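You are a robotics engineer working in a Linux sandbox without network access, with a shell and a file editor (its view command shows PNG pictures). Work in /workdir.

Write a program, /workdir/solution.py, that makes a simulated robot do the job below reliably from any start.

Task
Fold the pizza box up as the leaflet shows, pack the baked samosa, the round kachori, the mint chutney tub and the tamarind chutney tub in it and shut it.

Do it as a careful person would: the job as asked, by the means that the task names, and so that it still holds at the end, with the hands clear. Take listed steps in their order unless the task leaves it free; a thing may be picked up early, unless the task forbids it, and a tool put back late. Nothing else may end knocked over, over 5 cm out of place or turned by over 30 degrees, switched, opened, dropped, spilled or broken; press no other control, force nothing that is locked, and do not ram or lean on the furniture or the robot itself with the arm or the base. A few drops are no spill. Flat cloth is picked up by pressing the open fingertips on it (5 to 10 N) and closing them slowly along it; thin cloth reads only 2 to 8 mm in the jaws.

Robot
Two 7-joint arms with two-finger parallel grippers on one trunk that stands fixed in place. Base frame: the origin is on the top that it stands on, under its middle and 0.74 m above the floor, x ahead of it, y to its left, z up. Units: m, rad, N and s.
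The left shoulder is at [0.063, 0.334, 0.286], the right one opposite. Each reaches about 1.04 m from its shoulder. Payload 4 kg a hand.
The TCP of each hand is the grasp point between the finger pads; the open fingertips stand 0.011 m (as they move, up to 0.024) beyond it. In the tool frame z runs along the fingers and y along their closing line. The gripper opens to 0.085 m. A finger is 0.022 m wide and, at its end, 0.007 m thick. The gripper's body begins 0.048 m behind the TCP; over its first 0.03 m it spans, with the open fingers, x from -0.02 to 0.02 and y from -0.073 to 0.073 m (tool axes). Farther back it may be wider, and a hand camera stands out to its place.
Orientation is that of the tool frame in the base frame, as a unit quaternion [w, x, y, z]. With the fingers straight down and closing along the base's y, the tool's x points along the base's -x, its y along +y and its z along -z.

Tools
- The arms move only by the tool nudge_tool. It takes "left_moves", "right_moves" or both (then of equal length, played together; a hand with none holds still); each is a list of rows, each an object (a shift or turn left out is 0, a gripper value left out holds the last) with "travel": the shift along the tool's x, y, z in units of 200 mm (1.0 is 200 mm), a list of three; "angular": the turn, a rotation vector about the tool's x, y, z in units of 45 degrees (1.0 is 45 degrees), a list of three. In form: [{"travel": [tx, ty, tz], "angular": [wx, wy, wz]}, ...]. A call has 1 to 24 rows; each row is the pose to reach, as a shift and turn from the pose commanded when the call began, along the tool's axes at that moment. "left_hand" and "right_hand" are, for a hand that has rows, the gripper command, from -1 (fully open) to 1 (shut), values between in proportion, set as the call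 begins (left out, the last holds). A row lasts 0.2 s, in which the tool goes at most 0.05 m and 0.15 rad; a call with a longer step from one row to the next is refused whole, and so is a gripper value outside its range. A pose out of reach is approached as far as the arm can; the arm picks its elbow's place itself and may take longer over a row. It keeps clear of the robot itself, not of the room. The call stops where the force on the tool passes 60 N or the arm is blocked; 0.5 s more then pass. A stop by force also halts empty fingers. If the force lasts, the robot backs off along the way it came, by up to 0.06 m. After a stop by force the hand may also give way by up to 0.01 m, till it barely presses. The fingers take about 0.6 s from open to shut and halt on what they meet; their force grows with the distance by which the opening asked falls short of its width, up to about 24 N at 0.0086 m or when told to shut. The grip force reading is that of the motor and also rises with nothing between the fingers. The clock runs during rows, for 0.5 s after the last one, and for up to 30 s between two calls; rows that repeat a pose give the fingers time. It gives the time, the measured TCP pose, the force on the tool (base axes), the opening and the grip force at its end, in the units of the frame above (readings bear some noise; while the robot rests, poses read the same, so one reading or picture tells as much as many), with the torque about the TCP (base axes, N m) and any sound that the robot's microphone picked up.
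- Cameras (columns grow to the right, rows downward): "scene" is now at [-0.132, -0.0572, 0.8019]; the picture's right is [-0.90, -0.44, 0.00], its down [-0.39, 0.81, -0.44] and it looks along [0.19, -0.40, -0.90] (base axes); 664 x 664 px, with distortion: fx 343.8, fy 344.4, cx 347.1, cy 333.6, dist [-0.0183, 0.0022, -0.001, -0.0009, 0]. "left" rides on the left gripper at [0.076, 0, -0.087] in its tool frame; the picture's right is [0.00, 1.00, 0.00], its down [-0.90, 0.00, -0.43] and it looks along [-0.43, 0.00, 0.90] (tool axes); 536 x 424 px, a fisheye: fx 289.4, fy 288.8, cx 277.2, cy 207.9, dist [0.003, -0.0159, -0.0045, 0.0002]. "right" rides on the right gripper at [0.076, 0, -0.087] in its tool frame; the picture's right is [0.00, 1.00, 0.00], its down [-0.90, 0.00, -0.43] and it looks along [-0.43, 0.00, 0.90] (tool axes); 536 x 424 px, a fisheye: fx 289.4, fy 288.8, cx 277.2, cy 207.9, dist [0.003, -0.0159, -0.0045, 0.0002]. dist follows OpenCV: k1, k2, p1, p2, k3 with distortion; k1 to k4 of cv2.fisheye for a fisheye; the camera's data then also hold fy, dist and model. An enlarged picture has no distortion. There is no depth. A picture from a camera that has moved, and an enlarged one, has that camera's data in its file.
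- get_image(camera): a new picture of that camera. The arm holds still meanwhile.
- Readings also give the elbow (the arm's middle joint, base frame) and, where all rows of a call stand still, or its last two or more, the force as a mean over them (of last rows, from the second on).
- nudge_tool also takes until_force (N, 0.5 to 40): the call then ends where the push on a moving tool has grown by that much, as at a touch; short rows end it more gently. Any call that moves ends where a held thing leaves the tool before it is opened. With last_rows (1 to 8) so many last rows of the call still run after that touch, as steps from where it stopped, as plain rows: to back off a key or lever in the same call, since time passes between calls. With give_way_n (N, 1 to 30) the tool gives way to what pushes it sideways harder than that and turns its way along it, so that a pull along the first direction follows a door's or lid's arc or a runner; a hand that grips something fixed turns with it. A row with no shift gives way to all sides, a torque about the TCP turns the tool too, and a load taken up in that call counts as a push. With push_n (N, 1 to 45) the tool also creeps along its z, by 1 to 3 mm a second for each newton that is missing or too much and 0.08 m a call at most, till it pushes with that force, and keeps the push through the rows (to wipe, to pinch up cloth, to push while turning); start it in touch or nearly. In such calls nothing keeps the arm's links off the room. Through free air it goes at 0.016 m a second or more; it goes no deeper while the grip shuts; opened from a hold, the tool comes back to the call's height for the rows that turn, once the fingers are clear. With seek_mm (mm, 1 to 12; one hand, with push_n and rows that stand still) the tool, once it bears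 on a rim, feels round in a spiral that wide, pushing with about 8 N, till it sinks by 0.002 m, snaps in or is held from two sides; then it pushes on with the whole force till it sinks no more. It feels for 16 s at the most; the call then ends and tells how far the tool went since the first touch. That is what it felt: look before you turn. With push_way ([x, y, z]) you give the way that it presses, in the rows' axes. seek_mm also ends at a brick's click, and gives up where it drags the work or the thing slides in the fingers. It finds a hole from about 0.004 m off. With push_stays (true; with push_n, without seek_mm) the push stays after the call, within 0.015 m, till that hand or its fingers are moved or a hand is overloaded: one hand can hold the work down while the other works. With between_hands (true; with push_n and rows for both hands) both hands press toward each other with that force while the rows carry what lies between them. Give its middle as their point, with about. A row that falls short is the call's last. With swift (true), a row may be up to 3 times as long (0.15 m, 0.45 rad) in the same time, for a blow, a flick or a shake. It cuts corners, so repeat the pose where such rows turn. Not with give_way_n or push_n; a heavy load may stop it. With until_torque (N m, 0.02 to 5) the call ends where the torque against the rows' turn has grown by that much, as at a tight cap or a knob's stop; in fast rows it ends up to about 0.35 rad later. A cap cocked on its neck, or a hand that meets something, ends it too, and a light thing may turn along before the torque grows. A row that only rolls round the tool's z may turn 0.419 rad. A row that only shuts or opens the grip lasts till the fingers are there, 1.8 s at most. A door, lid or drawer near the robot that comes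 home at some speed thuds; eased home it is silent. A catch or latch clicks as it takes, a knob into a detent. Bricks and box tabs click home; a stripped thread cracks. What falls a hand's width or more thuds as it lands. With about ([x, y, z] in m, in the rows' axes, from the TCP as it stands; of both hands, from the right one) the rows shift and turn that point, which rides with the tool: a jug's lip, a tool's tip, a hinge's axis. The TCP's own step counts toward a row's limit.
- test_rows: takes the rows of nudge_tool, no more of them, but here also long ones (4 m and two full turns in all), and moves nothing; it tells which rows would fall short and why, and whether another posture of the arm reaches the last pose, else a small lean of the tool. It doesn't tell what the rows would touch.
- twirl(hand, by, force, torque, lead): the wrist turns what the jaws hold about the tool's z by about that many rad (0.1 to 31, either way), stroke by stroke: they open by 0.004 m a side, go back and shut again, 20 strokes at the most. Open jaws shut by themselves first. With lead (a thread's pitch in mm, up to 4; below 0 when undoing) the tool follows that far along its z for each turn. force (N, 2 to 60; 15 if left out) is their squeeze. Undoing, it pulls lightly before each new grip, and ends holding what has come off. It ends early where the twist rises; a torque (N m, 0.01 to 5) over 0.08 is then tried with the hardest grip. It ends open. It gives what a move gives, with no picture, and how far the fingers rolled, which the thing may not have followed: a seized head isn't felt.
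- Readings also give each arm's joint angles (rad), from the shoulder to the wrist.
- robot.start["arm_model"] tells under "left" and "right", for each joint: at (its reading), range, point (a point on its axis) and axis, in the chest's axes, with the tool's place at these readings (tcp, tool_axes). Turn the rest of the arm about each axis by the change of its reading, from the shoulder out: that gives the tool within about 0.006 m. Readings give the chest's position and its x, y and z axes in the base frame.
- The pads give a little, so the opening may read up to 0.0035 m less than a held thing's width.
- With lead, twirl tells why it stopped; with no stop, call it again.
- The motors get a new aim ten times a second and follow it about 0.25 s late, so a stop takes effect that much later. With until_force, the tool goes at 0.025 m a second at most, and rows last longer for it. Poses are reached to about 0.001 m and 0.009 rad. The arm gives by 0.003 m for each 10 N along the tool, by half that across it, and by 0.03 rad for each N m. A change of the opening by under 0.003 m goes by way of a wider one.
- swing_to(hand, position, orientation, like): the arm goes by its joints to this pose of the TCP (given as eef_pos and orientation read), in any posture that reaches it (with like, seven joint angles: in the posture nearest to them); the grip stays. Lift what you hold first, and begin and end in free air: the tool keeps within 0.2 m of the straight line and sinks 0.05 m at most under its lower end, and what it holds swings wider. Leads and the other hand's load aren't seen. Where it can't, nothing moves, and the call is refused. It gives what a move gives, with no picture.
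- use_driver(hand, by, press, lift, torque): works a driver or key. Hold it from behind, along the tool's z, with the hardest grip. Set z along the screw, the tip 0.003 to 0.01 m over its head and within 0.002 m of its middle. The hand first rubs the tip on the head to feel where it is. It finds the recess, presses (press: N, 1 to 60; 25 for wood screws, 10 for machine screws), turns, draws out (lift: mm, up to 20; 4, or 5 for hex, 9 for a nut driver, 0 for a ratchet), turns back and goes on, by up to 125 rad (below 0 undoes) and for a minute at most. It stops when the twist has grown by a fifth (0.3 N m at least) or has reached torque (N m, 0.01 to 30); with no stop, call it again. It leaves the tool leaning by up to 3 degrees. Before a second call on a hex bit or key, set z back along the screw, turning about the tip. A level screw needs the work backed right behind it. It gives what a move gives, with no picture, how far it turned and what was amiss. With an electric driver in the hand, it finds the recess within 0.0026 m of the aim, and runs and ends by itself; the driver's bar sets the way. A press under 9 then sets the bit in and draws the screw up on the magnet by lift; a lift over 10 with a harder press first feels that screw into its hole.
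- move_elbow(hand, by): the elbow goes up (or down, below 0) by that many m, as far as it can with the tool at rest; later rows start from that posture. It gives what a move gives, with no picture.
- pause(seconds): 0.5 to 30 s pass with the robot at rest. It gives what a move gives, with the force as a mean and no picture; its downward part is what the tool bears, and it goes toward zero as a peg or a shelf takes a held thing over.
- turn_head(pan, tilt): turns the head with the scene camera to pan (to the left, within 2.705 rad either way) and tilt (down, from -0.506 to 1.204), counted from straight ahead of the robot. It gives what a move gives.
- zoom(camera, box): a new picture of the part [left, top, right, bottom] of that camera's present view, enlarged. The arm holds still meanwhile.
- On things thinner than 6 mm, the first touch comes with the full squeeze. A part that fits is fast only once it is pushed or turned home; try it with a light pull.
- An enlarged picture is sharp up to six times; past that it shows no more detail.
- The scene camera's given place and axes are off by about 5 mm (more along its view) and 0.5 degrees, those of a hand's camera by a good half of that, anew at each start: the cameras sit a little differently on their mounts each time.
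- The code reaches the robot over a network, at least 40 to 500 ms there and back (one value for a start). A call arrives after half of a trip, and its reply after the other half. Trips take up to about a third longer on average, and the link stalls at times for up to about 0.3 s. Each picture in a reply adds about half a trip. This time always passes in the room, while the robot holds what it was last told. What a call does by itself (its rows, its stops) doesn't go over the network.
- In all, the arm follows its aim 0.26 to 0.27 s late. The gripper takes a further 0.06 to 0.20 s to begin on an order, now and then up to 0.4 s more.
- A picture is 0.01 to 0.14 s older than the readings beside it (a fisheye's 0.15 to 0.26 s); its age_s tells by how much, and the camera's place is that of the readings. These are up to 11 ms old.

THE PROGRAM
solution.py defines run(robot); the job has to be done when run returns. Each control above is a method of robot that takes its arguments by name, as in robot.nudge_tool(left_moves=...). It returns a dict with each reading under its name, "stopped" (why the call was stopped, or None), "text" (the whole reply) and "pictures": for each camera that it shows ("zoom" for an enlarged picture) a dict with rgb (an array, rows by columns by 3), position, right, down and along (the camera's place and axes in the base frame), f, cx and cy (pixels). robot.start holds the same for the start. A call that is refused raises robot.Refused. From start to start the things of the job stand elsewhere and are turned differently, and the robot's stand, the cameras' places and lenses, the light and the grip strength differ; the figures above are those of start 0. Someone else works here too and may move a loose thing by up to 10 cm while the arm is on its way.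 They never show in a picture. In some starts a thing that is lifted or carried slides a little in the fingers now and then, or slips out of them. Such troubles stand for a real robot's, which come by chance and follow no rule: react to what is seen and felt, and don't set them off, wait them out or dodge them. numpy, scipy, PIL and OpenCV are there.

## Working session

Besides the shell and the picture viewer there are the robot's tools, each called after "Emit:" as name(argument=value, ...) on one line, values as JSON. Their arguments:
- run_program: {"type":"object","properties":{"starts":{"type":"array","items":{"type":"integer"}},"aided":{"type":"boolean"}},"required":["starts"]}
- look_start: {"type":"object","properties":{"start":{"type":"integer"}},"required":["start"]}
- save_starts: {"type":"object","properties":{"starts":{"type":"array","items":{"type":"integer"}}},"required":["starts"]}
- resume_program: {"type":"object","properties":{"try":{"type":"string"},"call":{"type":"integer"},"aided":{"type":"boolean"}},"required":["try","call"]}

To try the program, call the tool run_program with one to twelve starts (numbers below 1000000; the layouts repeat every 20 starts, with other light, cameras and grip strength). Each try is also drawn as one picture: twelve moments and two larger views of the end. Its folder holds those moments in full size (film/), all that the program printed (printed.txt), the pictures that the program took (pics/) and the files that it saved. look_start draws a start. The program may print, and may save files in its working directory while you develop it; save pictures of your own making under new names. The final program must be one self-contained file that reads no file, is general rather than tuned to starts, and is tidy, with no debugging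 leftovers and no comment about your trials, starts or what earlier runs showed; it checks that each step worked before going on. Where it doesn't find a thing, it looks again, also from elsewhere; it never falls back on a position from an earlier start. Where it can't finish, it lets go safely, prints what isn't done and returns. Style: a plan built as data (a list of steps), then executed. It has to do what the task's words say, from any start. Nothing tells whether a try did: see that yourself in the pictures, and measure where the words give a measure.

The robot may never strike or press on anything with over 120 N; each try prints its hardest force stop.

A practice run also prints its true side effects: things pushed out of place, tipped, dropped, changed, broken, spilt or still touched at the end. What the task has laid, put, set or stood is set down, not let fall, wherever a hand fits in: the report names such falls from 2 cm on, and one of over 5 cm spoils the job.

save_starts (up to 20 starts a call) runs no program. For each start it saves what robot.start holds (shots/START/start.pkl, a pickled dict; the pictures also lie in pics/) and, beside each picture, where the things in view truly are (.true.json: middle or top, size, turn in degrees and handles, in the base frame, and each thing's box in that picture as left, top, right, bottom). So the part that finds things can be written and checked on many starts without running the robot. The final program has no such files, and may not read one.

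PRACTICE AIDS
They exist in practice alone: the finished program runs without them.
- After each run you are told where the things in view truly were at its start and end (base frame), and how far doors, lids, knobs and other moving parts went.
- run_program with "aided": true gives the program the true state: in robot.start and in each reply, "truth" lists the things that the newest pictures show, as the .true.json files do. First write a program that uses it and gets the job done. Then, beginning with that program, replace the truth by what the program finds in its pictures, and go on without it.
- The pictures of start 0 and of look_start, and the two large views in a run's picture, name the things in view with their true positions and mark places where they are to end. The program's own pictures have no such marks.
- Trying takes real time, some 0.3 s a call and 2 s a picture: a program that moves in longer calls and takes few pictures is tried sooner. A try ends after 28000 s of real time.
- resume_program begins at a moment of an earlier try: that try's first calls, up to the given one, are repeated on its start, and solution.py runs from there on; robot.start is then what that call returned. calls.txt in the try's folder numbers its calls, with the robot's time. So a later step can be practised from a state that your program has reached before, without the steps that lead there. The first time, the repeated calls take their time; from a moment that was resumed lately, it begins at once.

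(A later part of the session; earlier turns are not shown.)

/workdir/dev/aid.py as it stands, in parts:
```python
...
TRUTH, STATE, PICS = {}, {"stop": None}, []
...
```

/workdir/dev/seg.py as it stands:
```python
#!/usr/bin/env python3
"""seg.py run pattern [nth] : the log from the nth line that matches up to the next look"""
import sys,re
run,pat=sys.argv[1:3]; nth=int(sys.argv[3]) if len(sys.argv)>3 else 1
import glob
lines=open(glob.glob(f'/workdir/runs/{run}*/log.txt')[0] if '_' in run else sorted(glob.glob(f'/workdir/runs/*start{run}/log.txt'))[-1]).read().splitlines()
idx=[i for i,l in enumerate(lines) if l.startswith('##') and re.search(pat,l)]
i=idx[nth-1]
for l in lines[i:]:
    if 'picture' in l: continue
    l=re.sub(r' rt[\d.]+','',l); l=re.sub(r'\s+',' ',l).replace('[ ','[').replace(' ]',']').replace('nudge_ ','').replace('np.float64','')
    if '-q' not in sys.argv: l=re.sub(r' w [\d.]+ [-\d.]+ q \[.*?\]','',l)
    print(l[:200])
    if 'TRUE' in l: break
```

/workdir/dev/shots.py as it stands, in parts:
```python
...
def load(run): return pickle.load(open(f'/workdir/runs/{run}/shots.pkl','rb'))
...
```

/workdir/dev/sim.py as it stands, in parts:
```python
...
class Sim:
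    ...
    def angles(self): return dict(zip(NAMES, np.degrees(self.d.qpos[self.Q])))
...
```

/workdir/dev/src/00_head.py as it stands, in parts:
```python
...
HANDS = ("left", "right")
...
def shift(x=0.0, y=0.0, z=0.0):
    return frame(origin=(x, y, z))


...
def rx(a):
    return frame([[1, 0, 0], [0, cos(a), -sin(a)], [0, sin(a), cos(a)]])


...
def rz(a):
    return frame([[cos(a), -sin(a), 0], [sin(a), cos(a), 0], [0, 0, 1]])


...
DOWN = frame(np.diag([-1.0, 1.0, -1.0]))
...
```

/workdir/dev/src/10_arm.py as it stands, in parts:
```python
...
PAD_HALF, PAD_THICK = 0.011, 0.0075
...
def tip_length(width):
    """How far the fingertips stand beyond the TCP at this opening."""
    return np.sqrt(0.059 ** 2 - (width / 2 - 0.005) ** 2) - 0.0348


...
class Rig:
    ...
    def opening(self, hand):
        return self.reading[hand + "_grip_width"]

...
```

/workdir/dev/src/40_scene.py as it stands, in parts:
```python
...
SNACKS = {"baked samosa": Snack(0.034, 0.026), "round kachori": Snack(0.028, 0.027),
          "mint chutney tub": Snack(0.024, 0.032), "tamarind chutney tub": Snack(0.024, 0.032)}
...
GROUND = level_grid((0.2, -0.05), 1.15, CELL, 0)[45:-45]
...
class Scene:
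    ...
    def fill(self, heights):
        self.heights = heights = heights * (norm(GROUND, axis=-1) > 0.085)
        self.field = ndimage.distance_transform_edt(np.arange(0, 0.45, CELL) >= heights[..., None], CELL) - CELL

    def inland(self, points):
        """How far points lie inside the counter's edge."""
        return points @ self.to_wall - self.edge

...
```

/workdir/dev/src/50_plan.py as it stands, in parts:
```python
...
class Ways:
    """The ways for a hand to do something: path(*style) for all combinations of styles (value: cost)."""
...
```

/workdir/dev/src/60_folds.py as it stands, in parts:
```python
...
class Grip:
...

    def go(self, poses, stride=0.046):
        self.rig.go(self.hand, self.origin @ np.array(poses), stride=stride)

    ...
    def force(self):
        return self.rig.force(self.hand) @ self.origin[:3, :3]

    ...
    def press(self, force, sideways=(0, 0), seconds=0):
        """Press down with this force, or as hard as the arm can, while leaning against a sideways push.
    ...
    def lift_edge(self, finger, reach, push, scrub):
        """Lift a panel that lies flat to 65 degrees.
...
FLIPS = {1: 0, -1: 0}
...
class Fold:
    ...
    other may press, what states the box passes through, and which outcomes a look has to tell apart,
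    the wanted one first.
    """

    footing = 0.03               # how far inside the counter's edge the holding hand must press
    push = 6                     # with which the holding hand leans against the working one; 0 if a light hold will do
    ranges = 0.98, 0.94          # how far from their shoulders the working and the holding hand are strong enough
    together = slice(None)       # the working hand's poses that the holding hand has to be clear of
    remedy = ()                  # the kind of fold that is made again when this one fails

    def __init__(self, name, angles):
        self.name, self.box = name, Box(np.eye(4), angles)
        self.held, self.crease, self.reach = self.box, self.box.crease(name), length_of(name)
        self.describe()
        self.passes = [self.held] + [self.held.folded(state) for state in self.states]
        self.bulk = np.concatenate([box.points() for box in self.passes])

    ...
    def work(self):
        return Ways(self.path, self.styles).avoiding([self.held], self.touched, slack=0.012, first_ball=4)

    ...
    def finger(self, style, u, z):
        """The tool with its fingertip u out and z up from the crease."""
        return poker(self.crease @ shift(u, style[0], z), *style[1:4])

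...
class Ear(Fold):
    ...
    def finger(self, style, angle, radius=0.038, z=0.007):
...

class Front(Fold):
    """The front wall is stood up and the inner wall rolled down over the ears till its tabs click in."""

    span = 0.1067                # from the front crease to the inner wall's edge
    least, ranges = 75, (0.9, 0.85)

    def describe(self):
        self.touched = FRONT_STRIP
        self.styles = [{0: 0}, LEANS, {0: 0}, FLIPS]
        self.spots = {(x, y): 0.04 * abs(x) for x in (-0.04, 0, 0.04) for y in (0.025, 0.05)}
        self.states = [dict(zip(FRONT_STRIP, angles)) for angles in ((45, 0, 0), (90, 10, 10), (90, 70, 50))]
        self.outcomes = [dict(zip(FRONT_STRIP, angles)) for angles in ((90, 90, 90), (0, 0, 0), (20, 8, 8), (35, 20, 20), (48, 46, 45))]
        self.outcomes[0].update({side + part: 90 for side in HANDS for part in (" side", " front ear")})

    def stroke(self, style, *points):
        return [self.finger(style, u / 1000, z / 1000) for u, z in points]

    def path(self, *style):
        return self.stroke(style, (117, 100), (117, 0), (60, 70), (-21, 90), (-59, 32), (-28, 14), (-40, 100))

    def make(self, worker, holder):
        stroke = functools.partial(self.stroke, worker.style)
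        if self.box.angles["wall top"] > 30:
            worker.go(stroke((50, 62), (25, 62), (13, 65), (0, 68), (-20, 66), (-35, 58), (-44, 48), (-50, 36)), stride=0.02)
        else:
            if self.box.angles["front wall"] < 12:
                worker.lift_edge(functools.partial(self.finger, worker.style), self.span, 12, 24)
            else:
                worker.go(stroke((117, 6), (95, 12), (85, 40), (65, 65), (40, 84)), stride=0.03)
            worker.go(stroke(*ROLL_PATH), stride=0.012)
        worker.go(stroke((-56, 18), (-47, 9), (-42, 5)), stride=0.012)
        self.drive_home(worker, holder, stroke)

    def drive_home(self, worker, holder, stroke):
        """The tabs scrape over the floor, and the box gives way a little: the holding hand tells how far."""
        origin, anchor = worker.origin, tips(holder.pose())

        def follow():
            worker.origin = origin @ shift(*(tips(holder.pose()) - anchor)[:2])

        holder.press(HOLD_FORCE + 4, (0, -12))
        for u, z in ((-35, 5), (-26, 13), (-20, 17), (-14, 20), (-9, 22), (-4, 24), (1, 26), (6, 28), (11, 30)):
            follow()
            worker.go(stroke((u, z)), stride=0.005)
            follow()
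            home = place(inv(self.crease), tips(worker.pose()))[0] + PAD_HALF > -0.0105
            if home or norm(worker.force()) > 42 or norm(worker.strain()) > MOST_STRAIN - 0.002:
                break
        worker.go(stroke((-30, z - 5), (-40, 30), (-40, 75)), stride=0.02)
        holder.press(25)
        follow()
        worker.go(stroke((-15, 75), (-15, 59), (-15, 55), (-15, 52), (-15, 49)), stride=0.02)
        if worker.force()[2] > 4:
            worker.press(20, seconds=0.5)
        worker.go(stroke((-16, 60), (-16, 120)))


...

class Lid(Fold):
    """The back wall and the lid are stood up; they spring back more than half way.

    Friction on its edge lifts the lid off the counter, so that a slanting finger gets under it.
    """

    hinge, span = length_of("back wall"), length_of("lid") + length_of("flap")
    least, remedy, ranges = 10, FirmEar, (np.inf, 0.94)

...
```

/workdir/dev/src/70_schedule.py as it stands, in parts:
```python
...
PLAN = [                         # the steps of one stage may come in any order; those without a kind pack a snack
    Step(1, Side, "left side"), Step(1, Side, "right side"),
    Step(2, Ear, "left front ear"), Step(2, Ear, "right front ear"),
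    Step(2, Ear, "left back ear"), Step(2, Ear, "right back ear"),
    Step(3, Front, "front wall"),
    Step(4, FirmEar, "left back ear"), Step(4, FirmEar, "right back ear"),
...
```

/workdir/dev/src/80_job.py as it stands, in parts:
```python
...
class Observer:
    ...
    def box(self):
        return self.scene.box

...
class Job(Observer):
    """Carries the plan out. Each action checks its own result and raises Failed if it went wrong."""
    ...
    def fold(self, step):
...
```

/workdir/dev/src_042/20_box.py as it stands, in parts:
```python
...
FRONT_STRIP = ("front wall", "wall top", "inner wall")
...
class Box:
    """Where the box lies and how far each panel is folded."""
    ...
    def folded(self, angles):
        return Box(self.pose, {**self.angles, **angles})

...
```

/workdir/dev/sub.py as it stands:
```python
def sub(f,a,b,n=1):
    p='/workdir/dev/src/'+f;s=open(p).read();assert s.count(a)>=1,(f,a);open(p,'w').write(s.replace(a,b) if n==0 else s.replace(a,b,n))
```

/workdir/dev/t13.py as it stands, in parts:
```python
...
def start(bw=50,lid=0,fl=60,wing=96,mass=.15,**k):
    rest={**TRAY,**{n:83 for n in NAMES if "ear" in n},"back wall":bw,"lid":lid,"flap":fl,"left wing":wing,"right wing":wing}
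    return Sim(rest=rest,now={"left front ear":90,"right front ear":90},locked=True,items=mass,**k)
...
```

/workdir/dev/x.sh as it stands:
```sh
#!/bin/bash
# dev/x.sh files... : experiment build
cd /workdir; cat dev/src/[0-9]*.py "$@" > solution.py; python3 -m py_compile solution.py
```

```bash
cd /workdir; grep -l "data.pkl" dev/*.py; grep -n "pkl" dev/e1[0-3].py | head; sed -n 195,203p runs/043_start122/calls.txt; grep -n "fold front wall" -B8 runs/043_start122/log.txt | head -12 | cut -c1-200; cat dev/fake.py | head -70
```

```text
dev/aid.py
dev/dat.py
dev/e11.py:68:        pickle.dump(SHOTS, open("shots.pkl", "wb"))
dev/e12.py:58:        pickle.dump(SHOTS, open("shots.pkl", "wb"))
dev/e13.py:111:        pickle.dump(SHOTS, open("shots.pkl", "wb"))
195 413.3 s nudge_tool
196 414.4 s nudge_tool
197 417.6 s nudge_tool
198 418.6 s move_elbow
199 418.8 s get_image
200 419.1 s get_image
201 424.5 s nudge_tool
202 428.8 s nudge_tool
203 431.6 s move_elbow
228-413.3 rt1.7 nudge_ l n1  tip [19.9 17.8 22.8] F [-0.2  0.3  0.3] O [ 0.4  0.6 -0.6] w 0.0401 0.1 q [ 1.32  1.06  0.2   1.   -0.27  0.9   0.36] 
229-414.4 rt1.0 nudge_ l n2  tip [ 18.9  17.3 102.7] F [ 0.3  0.3 -0.4] O [-0.6 -0.8  0.6] w 0.0401 0.0 q [ 1.31  0.97  0.2   0.92 -0.24  1.06  0.33] 
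230-417.6 rt2.5 nudge_ l n11  tip [  1.3 -52.5 253. ] F [ 1.1 -0.3  0.3] O [0.8 0.1 0.7] w 0.0 17.0 q [ 1.22  0.65  0.38  1.15 -0.49  1.03 -0.38] 
231-418.6 rt1.8 move_e l n0 0.014367901893293502 tip [  1.4 -52.5 252.9] F [-0.   0.4  0.5] O [ 0.2  0.8 -0.1] w 0.0 17.2 q [ 1.22  0.65  0.38  1.15 -0.49  1.03 -0.38] 
232-picture 46 left
233-picture 47 right
234-## [419s]   look agree 1.00 cpu 0.1 pics 47 (0.370,-0.336,-173) rs=90 rfe=84 rbe=79 ls=88 lfe=81 lbe=75
235-        TRUE off [-0.6  0.8] -0.4 tilt 0 rs=90 rfe=81 rbe=83 ls=88 lfe=79 lbe=80 mct:7mm
236:## [419s] fold front wall worker left (0, 0, 0, 1) 0.027 holder ((0, 0.05), 90, 37) 0.008 cpu 0.4
--
359-657.7 rt3.3 nudge_ r n8  tip [-115.1 -158.2   23.2] F [-1.3 -0.2  0.9] O [-0.3  0.5  0.4] w 0.003 16.3 q [ 0.59  0.68  0.28  1.88 -0.29  0.63  1.49] 
360-658.8 rt1.1 nudge_ r n1  tip [-115.  -158.2   24.9] F [ 0.1 -0.2  0.4] O [-0.6 -0.6  0.5] w 0.0401 0.1 q [ 0.59  0.68  0.28  1.88 -0.29  0.63  1.49] 
# kinematic stand-in for the robot: checks code paths and planning without the simulator
from lay import *
import sys,traceback
class Fake:
    class Refused(Exception): pass
    def __init__(s,st):
        s.start=pickle.load(open(f'/workdir/shots/{st}/start.pkl','rb')); s.r=dict(s.start); s.job=None; s.calls=0; s.pics=0; s.lifts=0
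        s.rig=Rig(s); s.aim=dict(s.rig.aim); s.q={h:s.rig.joints(h) for h in HANDS}; s.w={h:OPEN for h in HANDS}; s.tag=''; s.worst={}
        for h in s.q: s.set(h,s.aim[h])
        s.start=dict(s.r)
    def warn(s,kind,v):
        kind+=' in '+'>'.join([f.name for f in traceback.extract_stack() if 'src' in f.filename][-5:-3])
        s.worst[s.tag,kind]=min(s.worst.get((s.tag,kind),9),round(float(v),3))
    def set(s,h,P):
        arm=s.rig.arms[h]
        q,e,m=arm.follow(s.q[h],np.array([[P,P]]));s.q[h]=q[0,-1];s.aim[h]=P
        if m[0,-1]>0.006: s.warn('miss '+h,-m[0,-1])
        x,y,z,w=Rotation.from_matrix(P[:3,:3]).as_quat()
        s.r.update({h+'_eef_pos':list(P[:3,3]),h+'_orientation':[w,x,y,z],h+'_joint angles':list(s.q[h]),h+'_elbow':list(e[0,-1]),h+'_grip_width':s.w[h]})
        if s.job:
            s.rig.reading=s.r;b=s.rig.balls(h);sc=s.job.scene
            g=gaps(b[None],s.rig.balls(OTHER[h])[None]).min()
            if g<0.012: s.warn('arms',g)
            g=s.job.planner.room(h,b,SNACKS)
            if g<0.002: s.warn('room %s clutter %d ball %d'%(h,(sc.clutter(b[:,:3])-b[:,3]).min()<0.002,np.argmin(gaps(b[:-2,None],np.r_[TRUNK,s.rig.arms[OTHER[h]].stub][None]))),g)
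            if 'transfer' not in s.tag:
                g=(sc.distance(b[:,:3])-b[:,3]).min()
                if g<0.002: s.warn('snack '+h,g)
    def nudge_tool(s,**k):
        stopped=None;s.calls+=1
        for h in HANDS:
            rows=k.get(h+'_moves')
            if not rows: continue
            assert len(rows)<=24
            if h+'_hand' in k:
                w=(1-k[h+'_hand'])*OPEN/2;s.w[h]=0.05 if w<0.001 and s.w[h]>0.08 and s.aim[h][2,3]<0.04 else w
            A=s.aim[h];last=A;F=np.zeros(3)
            for r in rows:
                P=A@frame(turn_of(np.array(r['angular'])*np.pi/4),np.array(r['travel'])*0.2)
                D=inv(last)@P
                assert norm(D[:3,3])<=0.0501 and norm(vector_of(D[:3,:3]))<=0.1501,(D,)
                if norm((P-last)[:2,3])>1e-4: F=-20*unit((P-last)[:3,3]*(1,1,0))
                s.set(h,P);last=P;s.r['time_s']+=0.2
            fn=[f.name for f in traceback.extract_stack()]
            s.r[h+'_ft_force']=[0,0,40.] if 'land' in fn or 'bear_down' in fn else list(F+(0,0,4))
        s.r['time_s']+=0.8
        return dict(s.r,stopped=stopped,text='')
    def move_elbow(s,hand,by):
        arm=s.rig.arms[hand];P=s.aim[hand];q=s.q[hand]
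        for i in range(60):
            pose,pts,ax=arm.forward(q[None]);J=np.concatenate([np.cross(ax[0],pose[0,:3,3]-pts[0]),ax[0]],1).T
            n=np.linalg.svd(J)[2][-1];dz=np.cross(ax[0,:3],pts[0,3]-pts[0,:3])[:,2]@n[:3]
            q=arm.follow(q+np.clip(dz*3,-0.05,0.05)*n,np.array([[P]]))[0][0,0]
        s.q[hand]=q;s.set(hand,P);s.r['time_s']+=2;s.lifts+=1
        return dict(s.r,stopped=None,text='')
    def swing_to(s,hand,position,orientation,like):
        s.q[hand]=np.array(like);s.set(hand,s.aim[hand]);s.r['time_s']+=8;s.warn('swing',0);return dict(s.r,stopped=None,text='')
    def turn_head(s,**k): return dict(s.r,stopped=None,text='')
    def pause(s,seconds): s.r['time_s']+=seconds;return dict(s.r,stopped=None,text='')
    def get_image(s,camera): s.pics+=1;return dict(pictures={camera:s.start['pictures'][camera]})
rng=np.random.default_rng(0)
Grip.press=lambda self,*a,**k: self.go([self.aim()])
def fit_box(photos,box,outcomes=({},)): return Box(box.pose@shift(*rng.normal(size=2)*0.002)@rz(rng.normal()*0.7),{**box.angles,**outcomes[0]})
def agreement(*a): return 1
def has_moved(*a): return False
def refine(p,box,*a,**k): return box
def spot_snacks(*a): return dict(F.job.scene.snacks)
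def survey(self):
    sc,_=layout(ST);F.tag='survey'
    for hand in HANDS: self.travel([Move(hand,[raised(self.rig.aim[hand],max(0,HIGH-self.rig.aim[hand][2,3]))],0.0)])
```

```bash
cd /workdir/dev; cp -r src src_043; cat > /tmp/ed.py <<'E'
from sub import sub
s=open('/workdir/dev/src/60_folds.py').read()
a=s.index('class Front(Fold):'); b=s.index('class Lid(Fold):')
new='''class Front(Fold):
    """The front wall is stood up and the inner wall rolled down over the ears till its tabs click in.

    A shut fingertip sets the creases. The tabs then have to scrape over the floor, with more force than
    the box can be held against, so the jaws squeeze the two walls together.
    """

    span = 0.1067                # from the front crease to the inner wall's edge
    thick = 0.0097               # of the finished wall
    least, width = 75, 0.055

    def describe(self):
        self.touched = FRONT_STRIP
        self.styles = [{0: 0}, {0: 0, 12: 0.004, -12: 0.004, 24: 0.02, -24: 0.02}, {0: 0}, FLIPS, FLIPS]
        self.spots = {(x, y): 0.04 * abs(x) for x in (-0.04, 0, 0.04) for y in (0.025, 0.05)}
        self.states = [dict(zip(FRONT_STRIP, angles)) for angles in ((45, 0, 0), (90, 10, 10), (90, 70, 50))]
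        self.outcomes = [dict(zip(FRONT_STRIP, angles)) for angles in ((90, 90, 90), (0, 0, 0), (20, 8, 8), (35, 20, 20), (45, 50, 42))]
        self.outcomes[0].update({side + part: 90 for side in HANDS for part in (" side", " front ear")})

    def stroke(self, style, *points):
        """The shut fingertip at points (u, z) in mm."""
        return [self.finger(style, u / 1000, z / 1000) for u, z in points]

    def straddle(self, style, width, *points):
        """The jaws open across the wall, with the inner pad at points (u, z) in mm."""
        hold = rx(style[1]) @ shift(0, PAD_HALF * np.sign(style[1]), tip_length(width)) @ rz(90 * style[4]) @ DOWN
        return [self.crease @ shift(u / 1000 + width / 2, 0, z / 1000) @ hold for u, z in points]

    def path(self, *style):
        return (self.stroke(style, (117, 100), (117, 0), (60, 70), (-21, 90), (-59, 32), (-45, 110))
                + self.straddle(style, self.width, (40, 66), (-33, 14), (-33, 110)))

    def make(self, worker, holder):
        if self.box.angles["wall top"] < 30:
            self.roll(worker)
        for _ in range(3):
            self.squeeze(worker)
            if worker.rig.heard.count("click") > 1:
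                break

    def roll(self, worker):
        stroke = functools.partial(self.stroke, worker.style)
        if self.box.angles["front wall"] < 12:
            worker.lift_edge(functools.partial(self.finger, worker.style), self.span, 12, 24)
        else:
            worker.go(stroke((117, 6), (95, 12), (85, 40), (65, 65), (40, 84)), stride=0.03)
        worker.go(stroke((12, 90), (-20, 92), (-38, 82), (-44, 64), (-50, 46), (-68, 36), (-56, 18), (-50, 11)), stride=0.012)
        worker.go(stroke((-58, 20), (-66, 36), (-55, 60), (-45, 110)), stride=0.02)

    def squeeze(self, worker):
        rig, straddle = worker.rig, functools.partial(self.straddle, worker.style)
        worker.go(straddle(self.width, (40, 110), (40, 66)), width=self.width)
        worker.go(straddle(self.width, (10, 66), (-15, 64), (-24, 54), (-32, 42), (-34, 28), (-30, 16), (-26, 8)), stride=0.012)
        worker.go(straddle(0.027, (-25, 6)), width=0.027)
        for u in (-10, -7, -4, -1, 2):
            worker.go(straddle(self.thick, (u, 6)), width=0.0)
            if rig.opening(worker.hand) < self.thick - 0.001 or norm(worker.force()) > 14:
                break
        worker.go(straddle(self.thick, (-8, 3.5)))
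        worker.go(straddle(0.03, (-18, 10)), width=0.03)
        worker.go(straddle(0.03, (-18, 70)), stride=0.025)
        worker.go(straddle(0, *[(-5, z) for z in (70, 70, 70, 59, 55, 52, 49)]), width=0.0, stride=0.02)
        if worker.force()[2] > 4:
            worker.press(20, seconds=0.5)
        worker.go(straddle(0, (-5, 60), (-5, 120)))


'''
open('/workdir/dev/src/60_folds.py','w').write(s[:a]+new+s[b:])
sub('60_folds.py','''    def go(self, poses, stride=0.046):
        self.rig.go(self.hand, self.origin @ np.array(poses), stride=stride)''','''    def go(self, poses, stride=0.046, width=None):
        self.rig.go(self.hand, self.origin @ np.array(poses), width, stride)''')
sub('60_folds.py','''    remedy = () ''','''    width = 0.0                  # the widest opening of the working hand
    remedy = () ''')
sub('60_folds.py','Ways(self.path, self.styles).avoiding','Ways(self.path, self.styles, self.width).avoiding')
E
PYTHONPATH=. python3 /tmp/ed.py
cat > res.py <<'E'


def restore(robot, run, n, angles={}):
    """State of an earlier try just after its picture n."""
    d = pickle.load(open(f"/workdir/runs/{run}/data.pkl", "rb"))
    robot.start["arm_model"] = d["arm_model"]
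    job = Job(robot)
    job.greys, job.fixes, job.calibrated = d["greys"], d["fixes"], True
    scene = job.scene
    scene.to_wall, scene.wall, scene.edge = d["counter"]
    scene.fill(d["heights"])
    scene.bare = (scene.inland(GROUND) > 0) & (d["heights"] == 0)
    look = [l for l in d["looks"] if l["n"] <= n][-1]
    scene.box = Box(*look["fit"]).folded(angles)
    truth = [p for p in d["pics"] if p["n"] <= n][-1]["truth"]
    TRUTH.update(truth)
    scene.snacks = {name: shift(*truth[name]["centre"][:2]) for name in SNACKS}
    STATE["pics"] = n
    return job


def _run(robot):
    experiment(robot)
E
cat > e30.py <<'E'


def experiment(robot):
    job = restore(robot, "043_start122", 47)
    job.fold(PLAN[6])
E
./x.sh dev/aid.py dev/res.py dev/e30.py
```

```text
(no output)
```

Emit:
resume_program(try="043_start122", call=200, aided=true)

```text
start 122: the program ran to its end; ended at 491 s after 34 calls; force stops 0; side effects: none; picture: runs/044_start122/film.png
truly, at the start (base frame, m): pizza box middle [0.243, -0.358, 0.002], turned 167.0 degrees; baked samosa middle [0.271, 0.038, 0.013], turned 5.0 degrees; pizza box inside top [0.243, -0.36, 0.003], turned 167.0 degrees; round kachori middle [0.348, 0.154, 0.014], turned -44.0 degrees; mint chutney tub middle [0.146, 0.121, 0.016], turned 84.0 degrees; tamarind chutney tub middle [0.184, -0.106, 0.016], turned 110.0 degrees; pizza box left back ear middle [0.331, -0.503, 0.002], turned to 0.0 degrees (shut 90.0, open 0.0); pizza box left side middle [0.358, -0.384, 0.002], turned to 0.0 degrees (shut 90.0, open 0.0); pizza box inner wall middle [0.283, -0.183, 0.002], turned to 0.0 degrees (shut 90.0, open 0.0); pizza box left lid wing middle [0.294, -0.619, 0.002], turned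 to 0.0 degrees (shut 90.0, open 0.0); pizza box wall top middle [0.277, -0.211, 0.002], turned to -0.0 degrees (shut 90.0, open 0.0); pizza box back wall middle [0.216, -0.478, 0.002], turned to -0.0 degrees (shut 90.0, open 0.0); rose kulfi cone middle [0.19, 0.24, 0.056], turned 90.0 degrees; pizza box left front ear middle [0.384, -0.265, 0.002], turned to -0.0 degrees (shut 90.0, open 0.0); pizza box front wall middle [0.27, -0.239, 0.002], turned to -0.0 degrees (shut 90.0, open 0.0); pizza box lid middle [0.191, -0.592, 0.002], turned to 0.0 degrees (shut 90.0, open 0.0)
truly, at the end (base frame, m): pizza box middle [0.369, -0.334, 0.002], turned -173.0 degrees; baked samosa middle [0.271, 0.038, 0.013], turned 5.0 degrees; pizza box inside top [0.369, -0.336, 0.003], turned -173.0 degrees; round kachori middle [0.348, 0.154, 0.014], turned -44.0 degrees; mint chutney tub middle [0.146, 0.121, 0.016], turned 84.0 degrees; tamarind chutney tub middle [0.129, -0.058, 0.016], turned 110.0 degrees; pizza box wall top middle [0.357, -0.242, 0.053], turned to 84.3 degrees (shut 90.0, open 0.0); pizza box inner wall middle [0.358, -0.245, 0.028], turned to 94.8 degrees (shut 90.0, open 0.0); pizza box front wall middle [0.357, -0.238, 0.027], turned to 89.5 degrees (shut 90.0, open 0.0); pizza box left front ear middle [0.419, -0.234, 0.027], turned to 89.6 degrees (shut 90.0, open 0.0); pizza box left side middle [0.46, -0.323, 0.027], turned to 90.1 degrees (shut 90.0, open 0.0); pizza box left back ear middle [0.444, -0.423, 0.027], turned to 80.4 degrees (shut 90.0, open 0.0); pizza box right back ear middle [0.319, -0.438, 0.027], turned to 83.1 degrees (shut 90.0, open 0.0); pizza box right side middle [0.279, -0.346, 0.027], turned to 90.1 degrees (shut 90.0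, open 0.0); pizza box lid middle [0.4, -0.572, 0.002], turned to -0.1 degrees (shut 90.0, open 0.0); pizza box back wall middle [0.385, -0.456, 0.002], turned to 0.1 degrees (shut 90.0, open 0.0)
truly, parts that move: pizza box left back ear turns from 90 (shut) to 0 (open) degrees: 0 at the start, -78.9 to 157.7 on the way, 80.4 at the end; pizza box left side turns from 90 (shut) to 0 (open) degrees: 0 at the start, 0 to 161.6 on the way, 90.1 at the end; pizza box inner wall turns from 90 (shut) to 0 (open) degrees: 0 at the start, 0 to 109.2 on the way, 94.8 at the end; pizza box left lid wing turns from 90 (shut) to 0 (open) degrees: 0 at the start, 0 to 0 on the way, 0 at the end; pizza box wall top turns from 90 (shut) to 0 (open) degrees: -0 at the start, -0 to 98 on the way, 84.3 at the end; pizza box back wall turns from 90 (shut) to 0 (open) degrees: -0 at the start, -0.1 to 0.4 on the way, 0.1 at the end; pizza box left front ear turns from 90 (shut) to 0 (open) degrees: -0 at the start, -78.9 to 155.5 on the way, 89.6 at the end; pizza box front wall turns from 90 (shut) to 0 (open) degrees: -0 at the start, -0 to 90.5 on the way, 89.5 at the end
```

```bash
cd /workdir; python3 dev/seg.py 044_start122 "fold front wall" 1 -q | sed 's/ q \[.*\]//' | cut -c1-200
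```

```text
## [419s] fold front wall worker left (0, 0, 0, 1, 1) 0.034 holder ((0, 0.05), 90, 37) 0.008 cpu 0.4
424.4 r n19 tip [59.7 91.5 160.9] F [-0.2 -0.2 1.2] O [-0.2 -0.4 -0.4] w 0.0 16.6 
428.7 r n18 tip [-0. 42.9 84.3] F [0.5 0.4 -0.2] O [0.3 -0.5 -0.3] w 0.0 16.0 
431.4 move_e r n0 0.11116290060022581 tip [0.1 42.8 84.1] F [-0.3 0.1 0.9] O [-0.4 -1.1 -0.3] w 0.0 15.8 
433.9 r n7 tip [-0.3 43.3 8.9] F [1.7 -0. 28.9] O [-0.2 1. 0.4] w 0.0 11.2 
438.6 l n20 tip [-0.3 -225.1 101.4] F [0.4 -0.2 -0.6] O [2.5 0.6 28.9] w 0.0 16.8 
440.8 move_e l n0 0.057453191072289404 tip [-0.2 -224.6 102.2] F [-0.4 0.5 0.] O [3. 0. 29.2] w 0.0 17.1 
441.8 r n1 tip [-0.3 43.1 8.7] F [-0.3 5.8 33.7] O [-0.6 -0.7 0.3] w 0.0 11.2 
443.9 l n7 tip [-0.9 -223.1 0.1] F [1.1 0.3 1.] O [-0.4 5.8 34.1] w 0.0 17.4 
445.7 l n5 tip [-1.8 -213.7 0.] F [0.6 -14.3 11.3] O [0.1 6.5 34.] w 0.0 11.1 
449.2 l n14 tip [-0.8 -219.2 -0.2] F [0.3 -2.1 4.7] O [-0.2 5.9 33.3] w 0.0 16.8 
451.7 l n9 tip [-1.6 -153.6 91.9] F [0.8 -4.3 4.6] O [0.1 6.3 34.] w 0.0 11.1 
455.9 l n17 tip [-1.5 -56.5 13.8] F [-0.4 2.1 3.2] O [-0.7 5.9 33.8] w 0.0 10.8 
458.0 l n7 tip [0.7 -62.3 110.5] F [-0.2 -0.7 -0.7] O [-0.8 5.7 34.4] w 0.0 16.2 
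461.5 l n13 tip [-1.4 -164.9 68.2] F [-0.1 -0.2 0.3] O [-1.1 5.6 34.3] w 0.056 0.0 
465.3 l n15 tip [-1. -96. 11.4] F [-0.4 1.7 3.] O [-0.1 5. 33.9] w 0.0565 1.5 
466.8 l n1 tip [-1.6 -84.6 7.5] F [0.2 1.2 1.6] O [-0.2 4.4 34.4] w 0.0281 2.7 
468.4 l n1 tip [-1.1 -89.3 7.8] F [1.9 2. 0.9] O [-0.7 2.9 33.3] w 0.0214 18.1 
470.0 l n1 tip [-1.1 -95.3 8.5] F [2. 1.9 3.2] O [-1.9 3.1 32.8] w 0.0092 19.1 
471.0 l n1 tip [-1.1 -95.5 8.5] F [0.8 6.9 0.2] O [-0.6 2.9 33.8] w 0.0092 18.8 
471.9 l n1 tip [-1. -95.9 8.3] F [-1.8 9.4 0.] O [-0.8 2. 34.3] w 0.0092 18.9 
472.9 l n1 tip [-0.2 -98.3 8.3] F [-1.6 12.8 0.7] O [-0.5 -1.5 33.9] w 0.0092 19.0 
473.8 l n1 tip [-0.1 -98.2 8.2] F [3.8 -8.2 9.2] O [-0.7 -0.6 34.1] w 0.0092 18.9 
475.3 l n1 tip [-1.5 -94.5 10.8] F [-0.6 0.8 -0.5] O [-1.9 -0.5 32.9] w 0.0302 0.0 
476.6 l n3 tip [-0.5 -94.9 71.6] F [0.6 0. 0.6] O [-1.4 -0.5 33.7] w 0.0302 0.2 
478.8 l n7 tip [-1.2 -91.3 54.2] F [0.9 -1. 5.9] O [-1.1 -0.8 33.9] w 0.0002 15.4 
 heard: click, click
479.9 l n2 tip [-1.3 -91.5 52.7] F [-0.3 1.9 16.9] O [-1.2 -1.3 34.1] w 0.0002 15.0 
481.1 pause r n0 tip [0.5 37.9 8.9] F [-0.8 -1.1 33.8] O [0.1 2.7 17.4] w 0.0 11.2 
482.4 l n3 tip [-0.7 -91.1 120.8] F [-1. -0.6 -0.8] O [-0. -1.7 33.6] w 0.0002 15.3 
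484.3 l n5 tip [-3.6 -51.9 251.5] F [-0.5 0.7 0.1] O [-0.1 -0.4 33.9] w 0.0002 14.8 
486.0 r n5 tip [-2. 43.6 84.6] F [-0.5 -0. 0.3] O [-1.1 0.3 0.1] w 0.0 16.5 
489.9 r n15 tip [0.2 174. 251.5] F [0.3 0.2 0.] O [-0.2 -0.7 0.4] w 0.0 16.6 
## [490s] look agree 1.00 cpu 0.3 pics 50 (0.368,-0.334,-172) fw=90 wt=90 iw=90 rs=90 rfe=90 rbe=79 ls=90 lfe=90 lbe=75
 TRUE off [-0.6 -0.1] -0.6 tilt 0 fw=90 wt=84 iw=95 rs=90 rfe=90 rbe=83 ls=90 lfe=90 lbe=80
```

```bash
cd /workdir; grep -v "TRUE\|^$" runs/043_start128/story.txt | cut -c1-170 | head -50; echo; grep -n "fold back wall" -A14 runs/043_start130/log.txt | grep -v picture | sed 's/ q \[.*\]//; s/ rt[0-9.]*//; s/  */ /g' | grep -B1 -A3 "n[345] .*tip \[[- 0-9.]* 3[67][0-9]\." | cut -c1-150 | head -60
```

```text
[68s] survey (0.246,-0.484,-162) 
[68s] snacks {'tct': '(0.119,-0.156,0)', 'rk': '(0.125,-0.229,-15)', 'bs': '(0.247,-0.060,57)', 'mct': '(0.340,-0.198,0)'} edge -0.415 [-1. -0. -0.]
[68s] schedule cpu 11: 1 legs (0.253,-0.496,-162) ls,rs,lfe,lbe,rbe | 1 legs (0.312,-0.559,171) rfe | 1 legs (0.296,-0.445,-13) fw,lbe,rbe,bw,lw,rw,f | 1 legs (0.320,-0.3
[68s] slide to (0.253,-0.496,-162)
[98s]   look agree 1.00 cpu 0.1 pics 17 (0.253,-0.498,-162) 
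[141s] calibrate 4 pics (0.252,-0.497,-162) 
[141s] fold left side worker left (0.06, -24, 0, 1) 0.018 holder ((np.float64(0.04), 0.03), 180, 15) 0.028 cpu 0.5
[199s]   look agree 1.00 cpu 0.4 pics 24 (0.249,-0.496,-161) ls=91 lfe=-31 lbe=-33
[199s] fold right side worker right (0.03, -24, 0, -1) 0.027 holder ((np.float64(-0.01), -0.03), 240, 37) 0.015 cpu 0.5
[262s]   look agree 1.00 cpu 0.5 pics 27 (0.253,-0.496,-160) rs=95 rfe=-46 rbe=-41 ls=92 lfe=-30 lbe=-32
[262s] fold left front ear worker left ((20, 0), 1) 0.045 holder ((-0.04, 0.03), 30, 27) 0.032 cpu 0.5
[296s]   look agree 1.00 cpu 0.3 pics 30 (0.253,-0.495,-160) rs=95 rfe=-46 rbe=-41 ls=85 lfe=82 lbe=-31
[296s] fold left back ear worker right ((20, 0), -1) 0.045 holder ((0, -0.03), 240, 27) 0.043 cpu 0.5
[326s]   look agree 1.00 cpu 0.3 pics 33 (0.253,-0.496,-160) rs=95 rfe=-47 rbe=-41 ls=82 lfe=82 lbe=84
[326s] fold right back ear worker right ((30, 0), 1) 0.041 holder ((0, -0.03), 240, 27) 0.043 cpu 0.5
[365s]   look agree 1.00 cpu 0.3 pics 36 (0.254,-0.497,-160) rs=87 rfe=-46 rbe=79 ls=83 lfe=82 lbe=84
[365s] slide to (0.312,-0.559,171)
[384s]   look agree 1.00 cpu 0.1 pics 39 (0.314,-0.559,171) rs=88 rfe=-46 rbe=79 ls=89 lfe=82 lbe=84
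[384s] fold right front ear worker left ((30, 0), -1) 0.040 holder ((0, 0.03), 60, 15) 0.045 cpu 0.4
[428s]   look agree 1.00 cpu 0.3 pics 42 (0.314,-0.560,171) rs=84 rfe=83 rbe=79 ls=90 lfe=83 lbe=83
[428s] transfer baked samosa (0.247,-0.060,57) to (0.130,-0.060,0)
[454s]   set down (0.136,-0.059,59) true [0.13, -0.06, 0.013] 0
[454s] transfer mint chutney tub (0.338,-0.199,0) to (0.040,-0.120,0)
[477s]   set down (0.041,-0.119,0) true [0.039, -0.12, 0.016] 0
[477s] slide to (0.296,-0.445,-13)
[501s]   look agree 1.00 cpu 0.2 pics 49 (0.337,-0.385,-55) rs=87 rfe=83 rbe=79 ls=88 lfe=83 lbe=82
[521s]   look agree 0.99 cpu 0.2 pics 52 (0.336,-0.389,-55) rs=89 rfe=82 rbe=78 ls=89 lfe=85 lbe=80
[540s]   look agree 0.95 cpu 0.2 pics 55 (0.338,-0.389,-55) rs=89 rfe=82 rbe=78 ls=89 lfe=87 lbe=78
[560s]   look agree 0.96 cpu 0.2 pics 58 (0.338,-0.388,-55) rs=89 rfe=81 rbe=78 ls=89 lfe=88 lbe=76
[580s]   look agree 0.97 cpu 0.2 pics 61 (0.337,-0.389,-55) rs=89 rfe=81 rbe=78 ls=89 lfe=89 lbe=74
[601s]   look agree 0.97 cpu 0.2 pics 64 (0.338,-0.389,-55) rs=89 rfe=80 rbe=78 ls=89 lfe=90 lbe=74
[621s]   look agree 0.98 cpu 0.2 pics 67 (0.338,-0.389,-55) rs=89 rfe=80 rbe=77 ls=89 lfe=90 lbe=73
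[621s] Setback: the box did not slide into place
[632s]   look agree 1.00 cpu 0.1 pics 69 (0.337,-0.390,-55) rs=90 rfe=80 rbe=77 ls=89 lfe=92 lbe=73
[632s] schedule cpu 6: 1 legs (0.325,-0.388,-22) fw,lbe,rbe,bw | 1 legs (0.322,-0.398,-5) lw,rw,f | 1 legs (0.312,-0.307,-10) bs,rk,mct,tct,l
[632s] slide to (0.325,-0.388,-22)
[658s] poor fit agree 0.28 cpu 0.2 pics 72 rs=90 rfe=80 rbe=77 ls=89 lfe=92 lbe=73
[664s] poor fit agree 0.43 cpu 0.2 pics 74 rs=90 rfe=80 rbe=77 ls=89 lfe=92 lbe=73
[673s] poor fit agree 0.28 cpu 0.4 pics 76 rs=90 rfe=80 rbe=77 ls=89 lfe=92 lbe=73
[680s] Setback: the box is not in sight
[683s] poor fit agree 0.44 cpu 0.2 pics 78 rs=90 rfe=80 rbe=77 ls=89 lfe=92 lbe=73
[691s] poor fit agree 0.26 cpu 0.3 pics 80 rs=90 rfe=80 rbe=77 ls=89 lfe=92 lbe=73
[697s] poor fit agree 0.40 cpu 0.2 pics 82 rs=90 rfe=80 rbe=77 ls=89 lfe=92 lbe=73
[705s] Stopped: the box is not in sight. Not done: fold the front wall, fold the left back ear, fold the right back ear, fold the back wall, fold the left wing, fold the 
[705s] cpu total 51 MB 848

606-1087.7 nudge_ r n7 tip [ 0.7 388. 0. ] F [-1.2 -1.6 3.5] O [ 0.5 -6.9 32.2] w 0.0 28.6 
607-1089.1 nudge_ r n4 tip [ 0.7 379.7 0.8] F [1.3 9.5 4.4] O [ 0.7 -6.5 32.8] w 0.0 26.0 
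608-1091.6 nudge_ r n9 tip [ 0.8 378.5 43.3] F [0.1 0.3 0. ] O [ 0. -6.4 32.2] w 0.0 29.3 
609-1095.2 nudge_ r n15 tip [ 2.7 277. 168.9] F [-0.3 1.4 1.6] O [-0.2 -4.8 32.2] w 0.0 26.1 
610-1098.7 nudge_ r n14 tip [ 1.2 7.4 239.5] F [-0.3 -0.5 -0.2] O [-0.2 -5.5 32.2] w 0.0 26.1 
```

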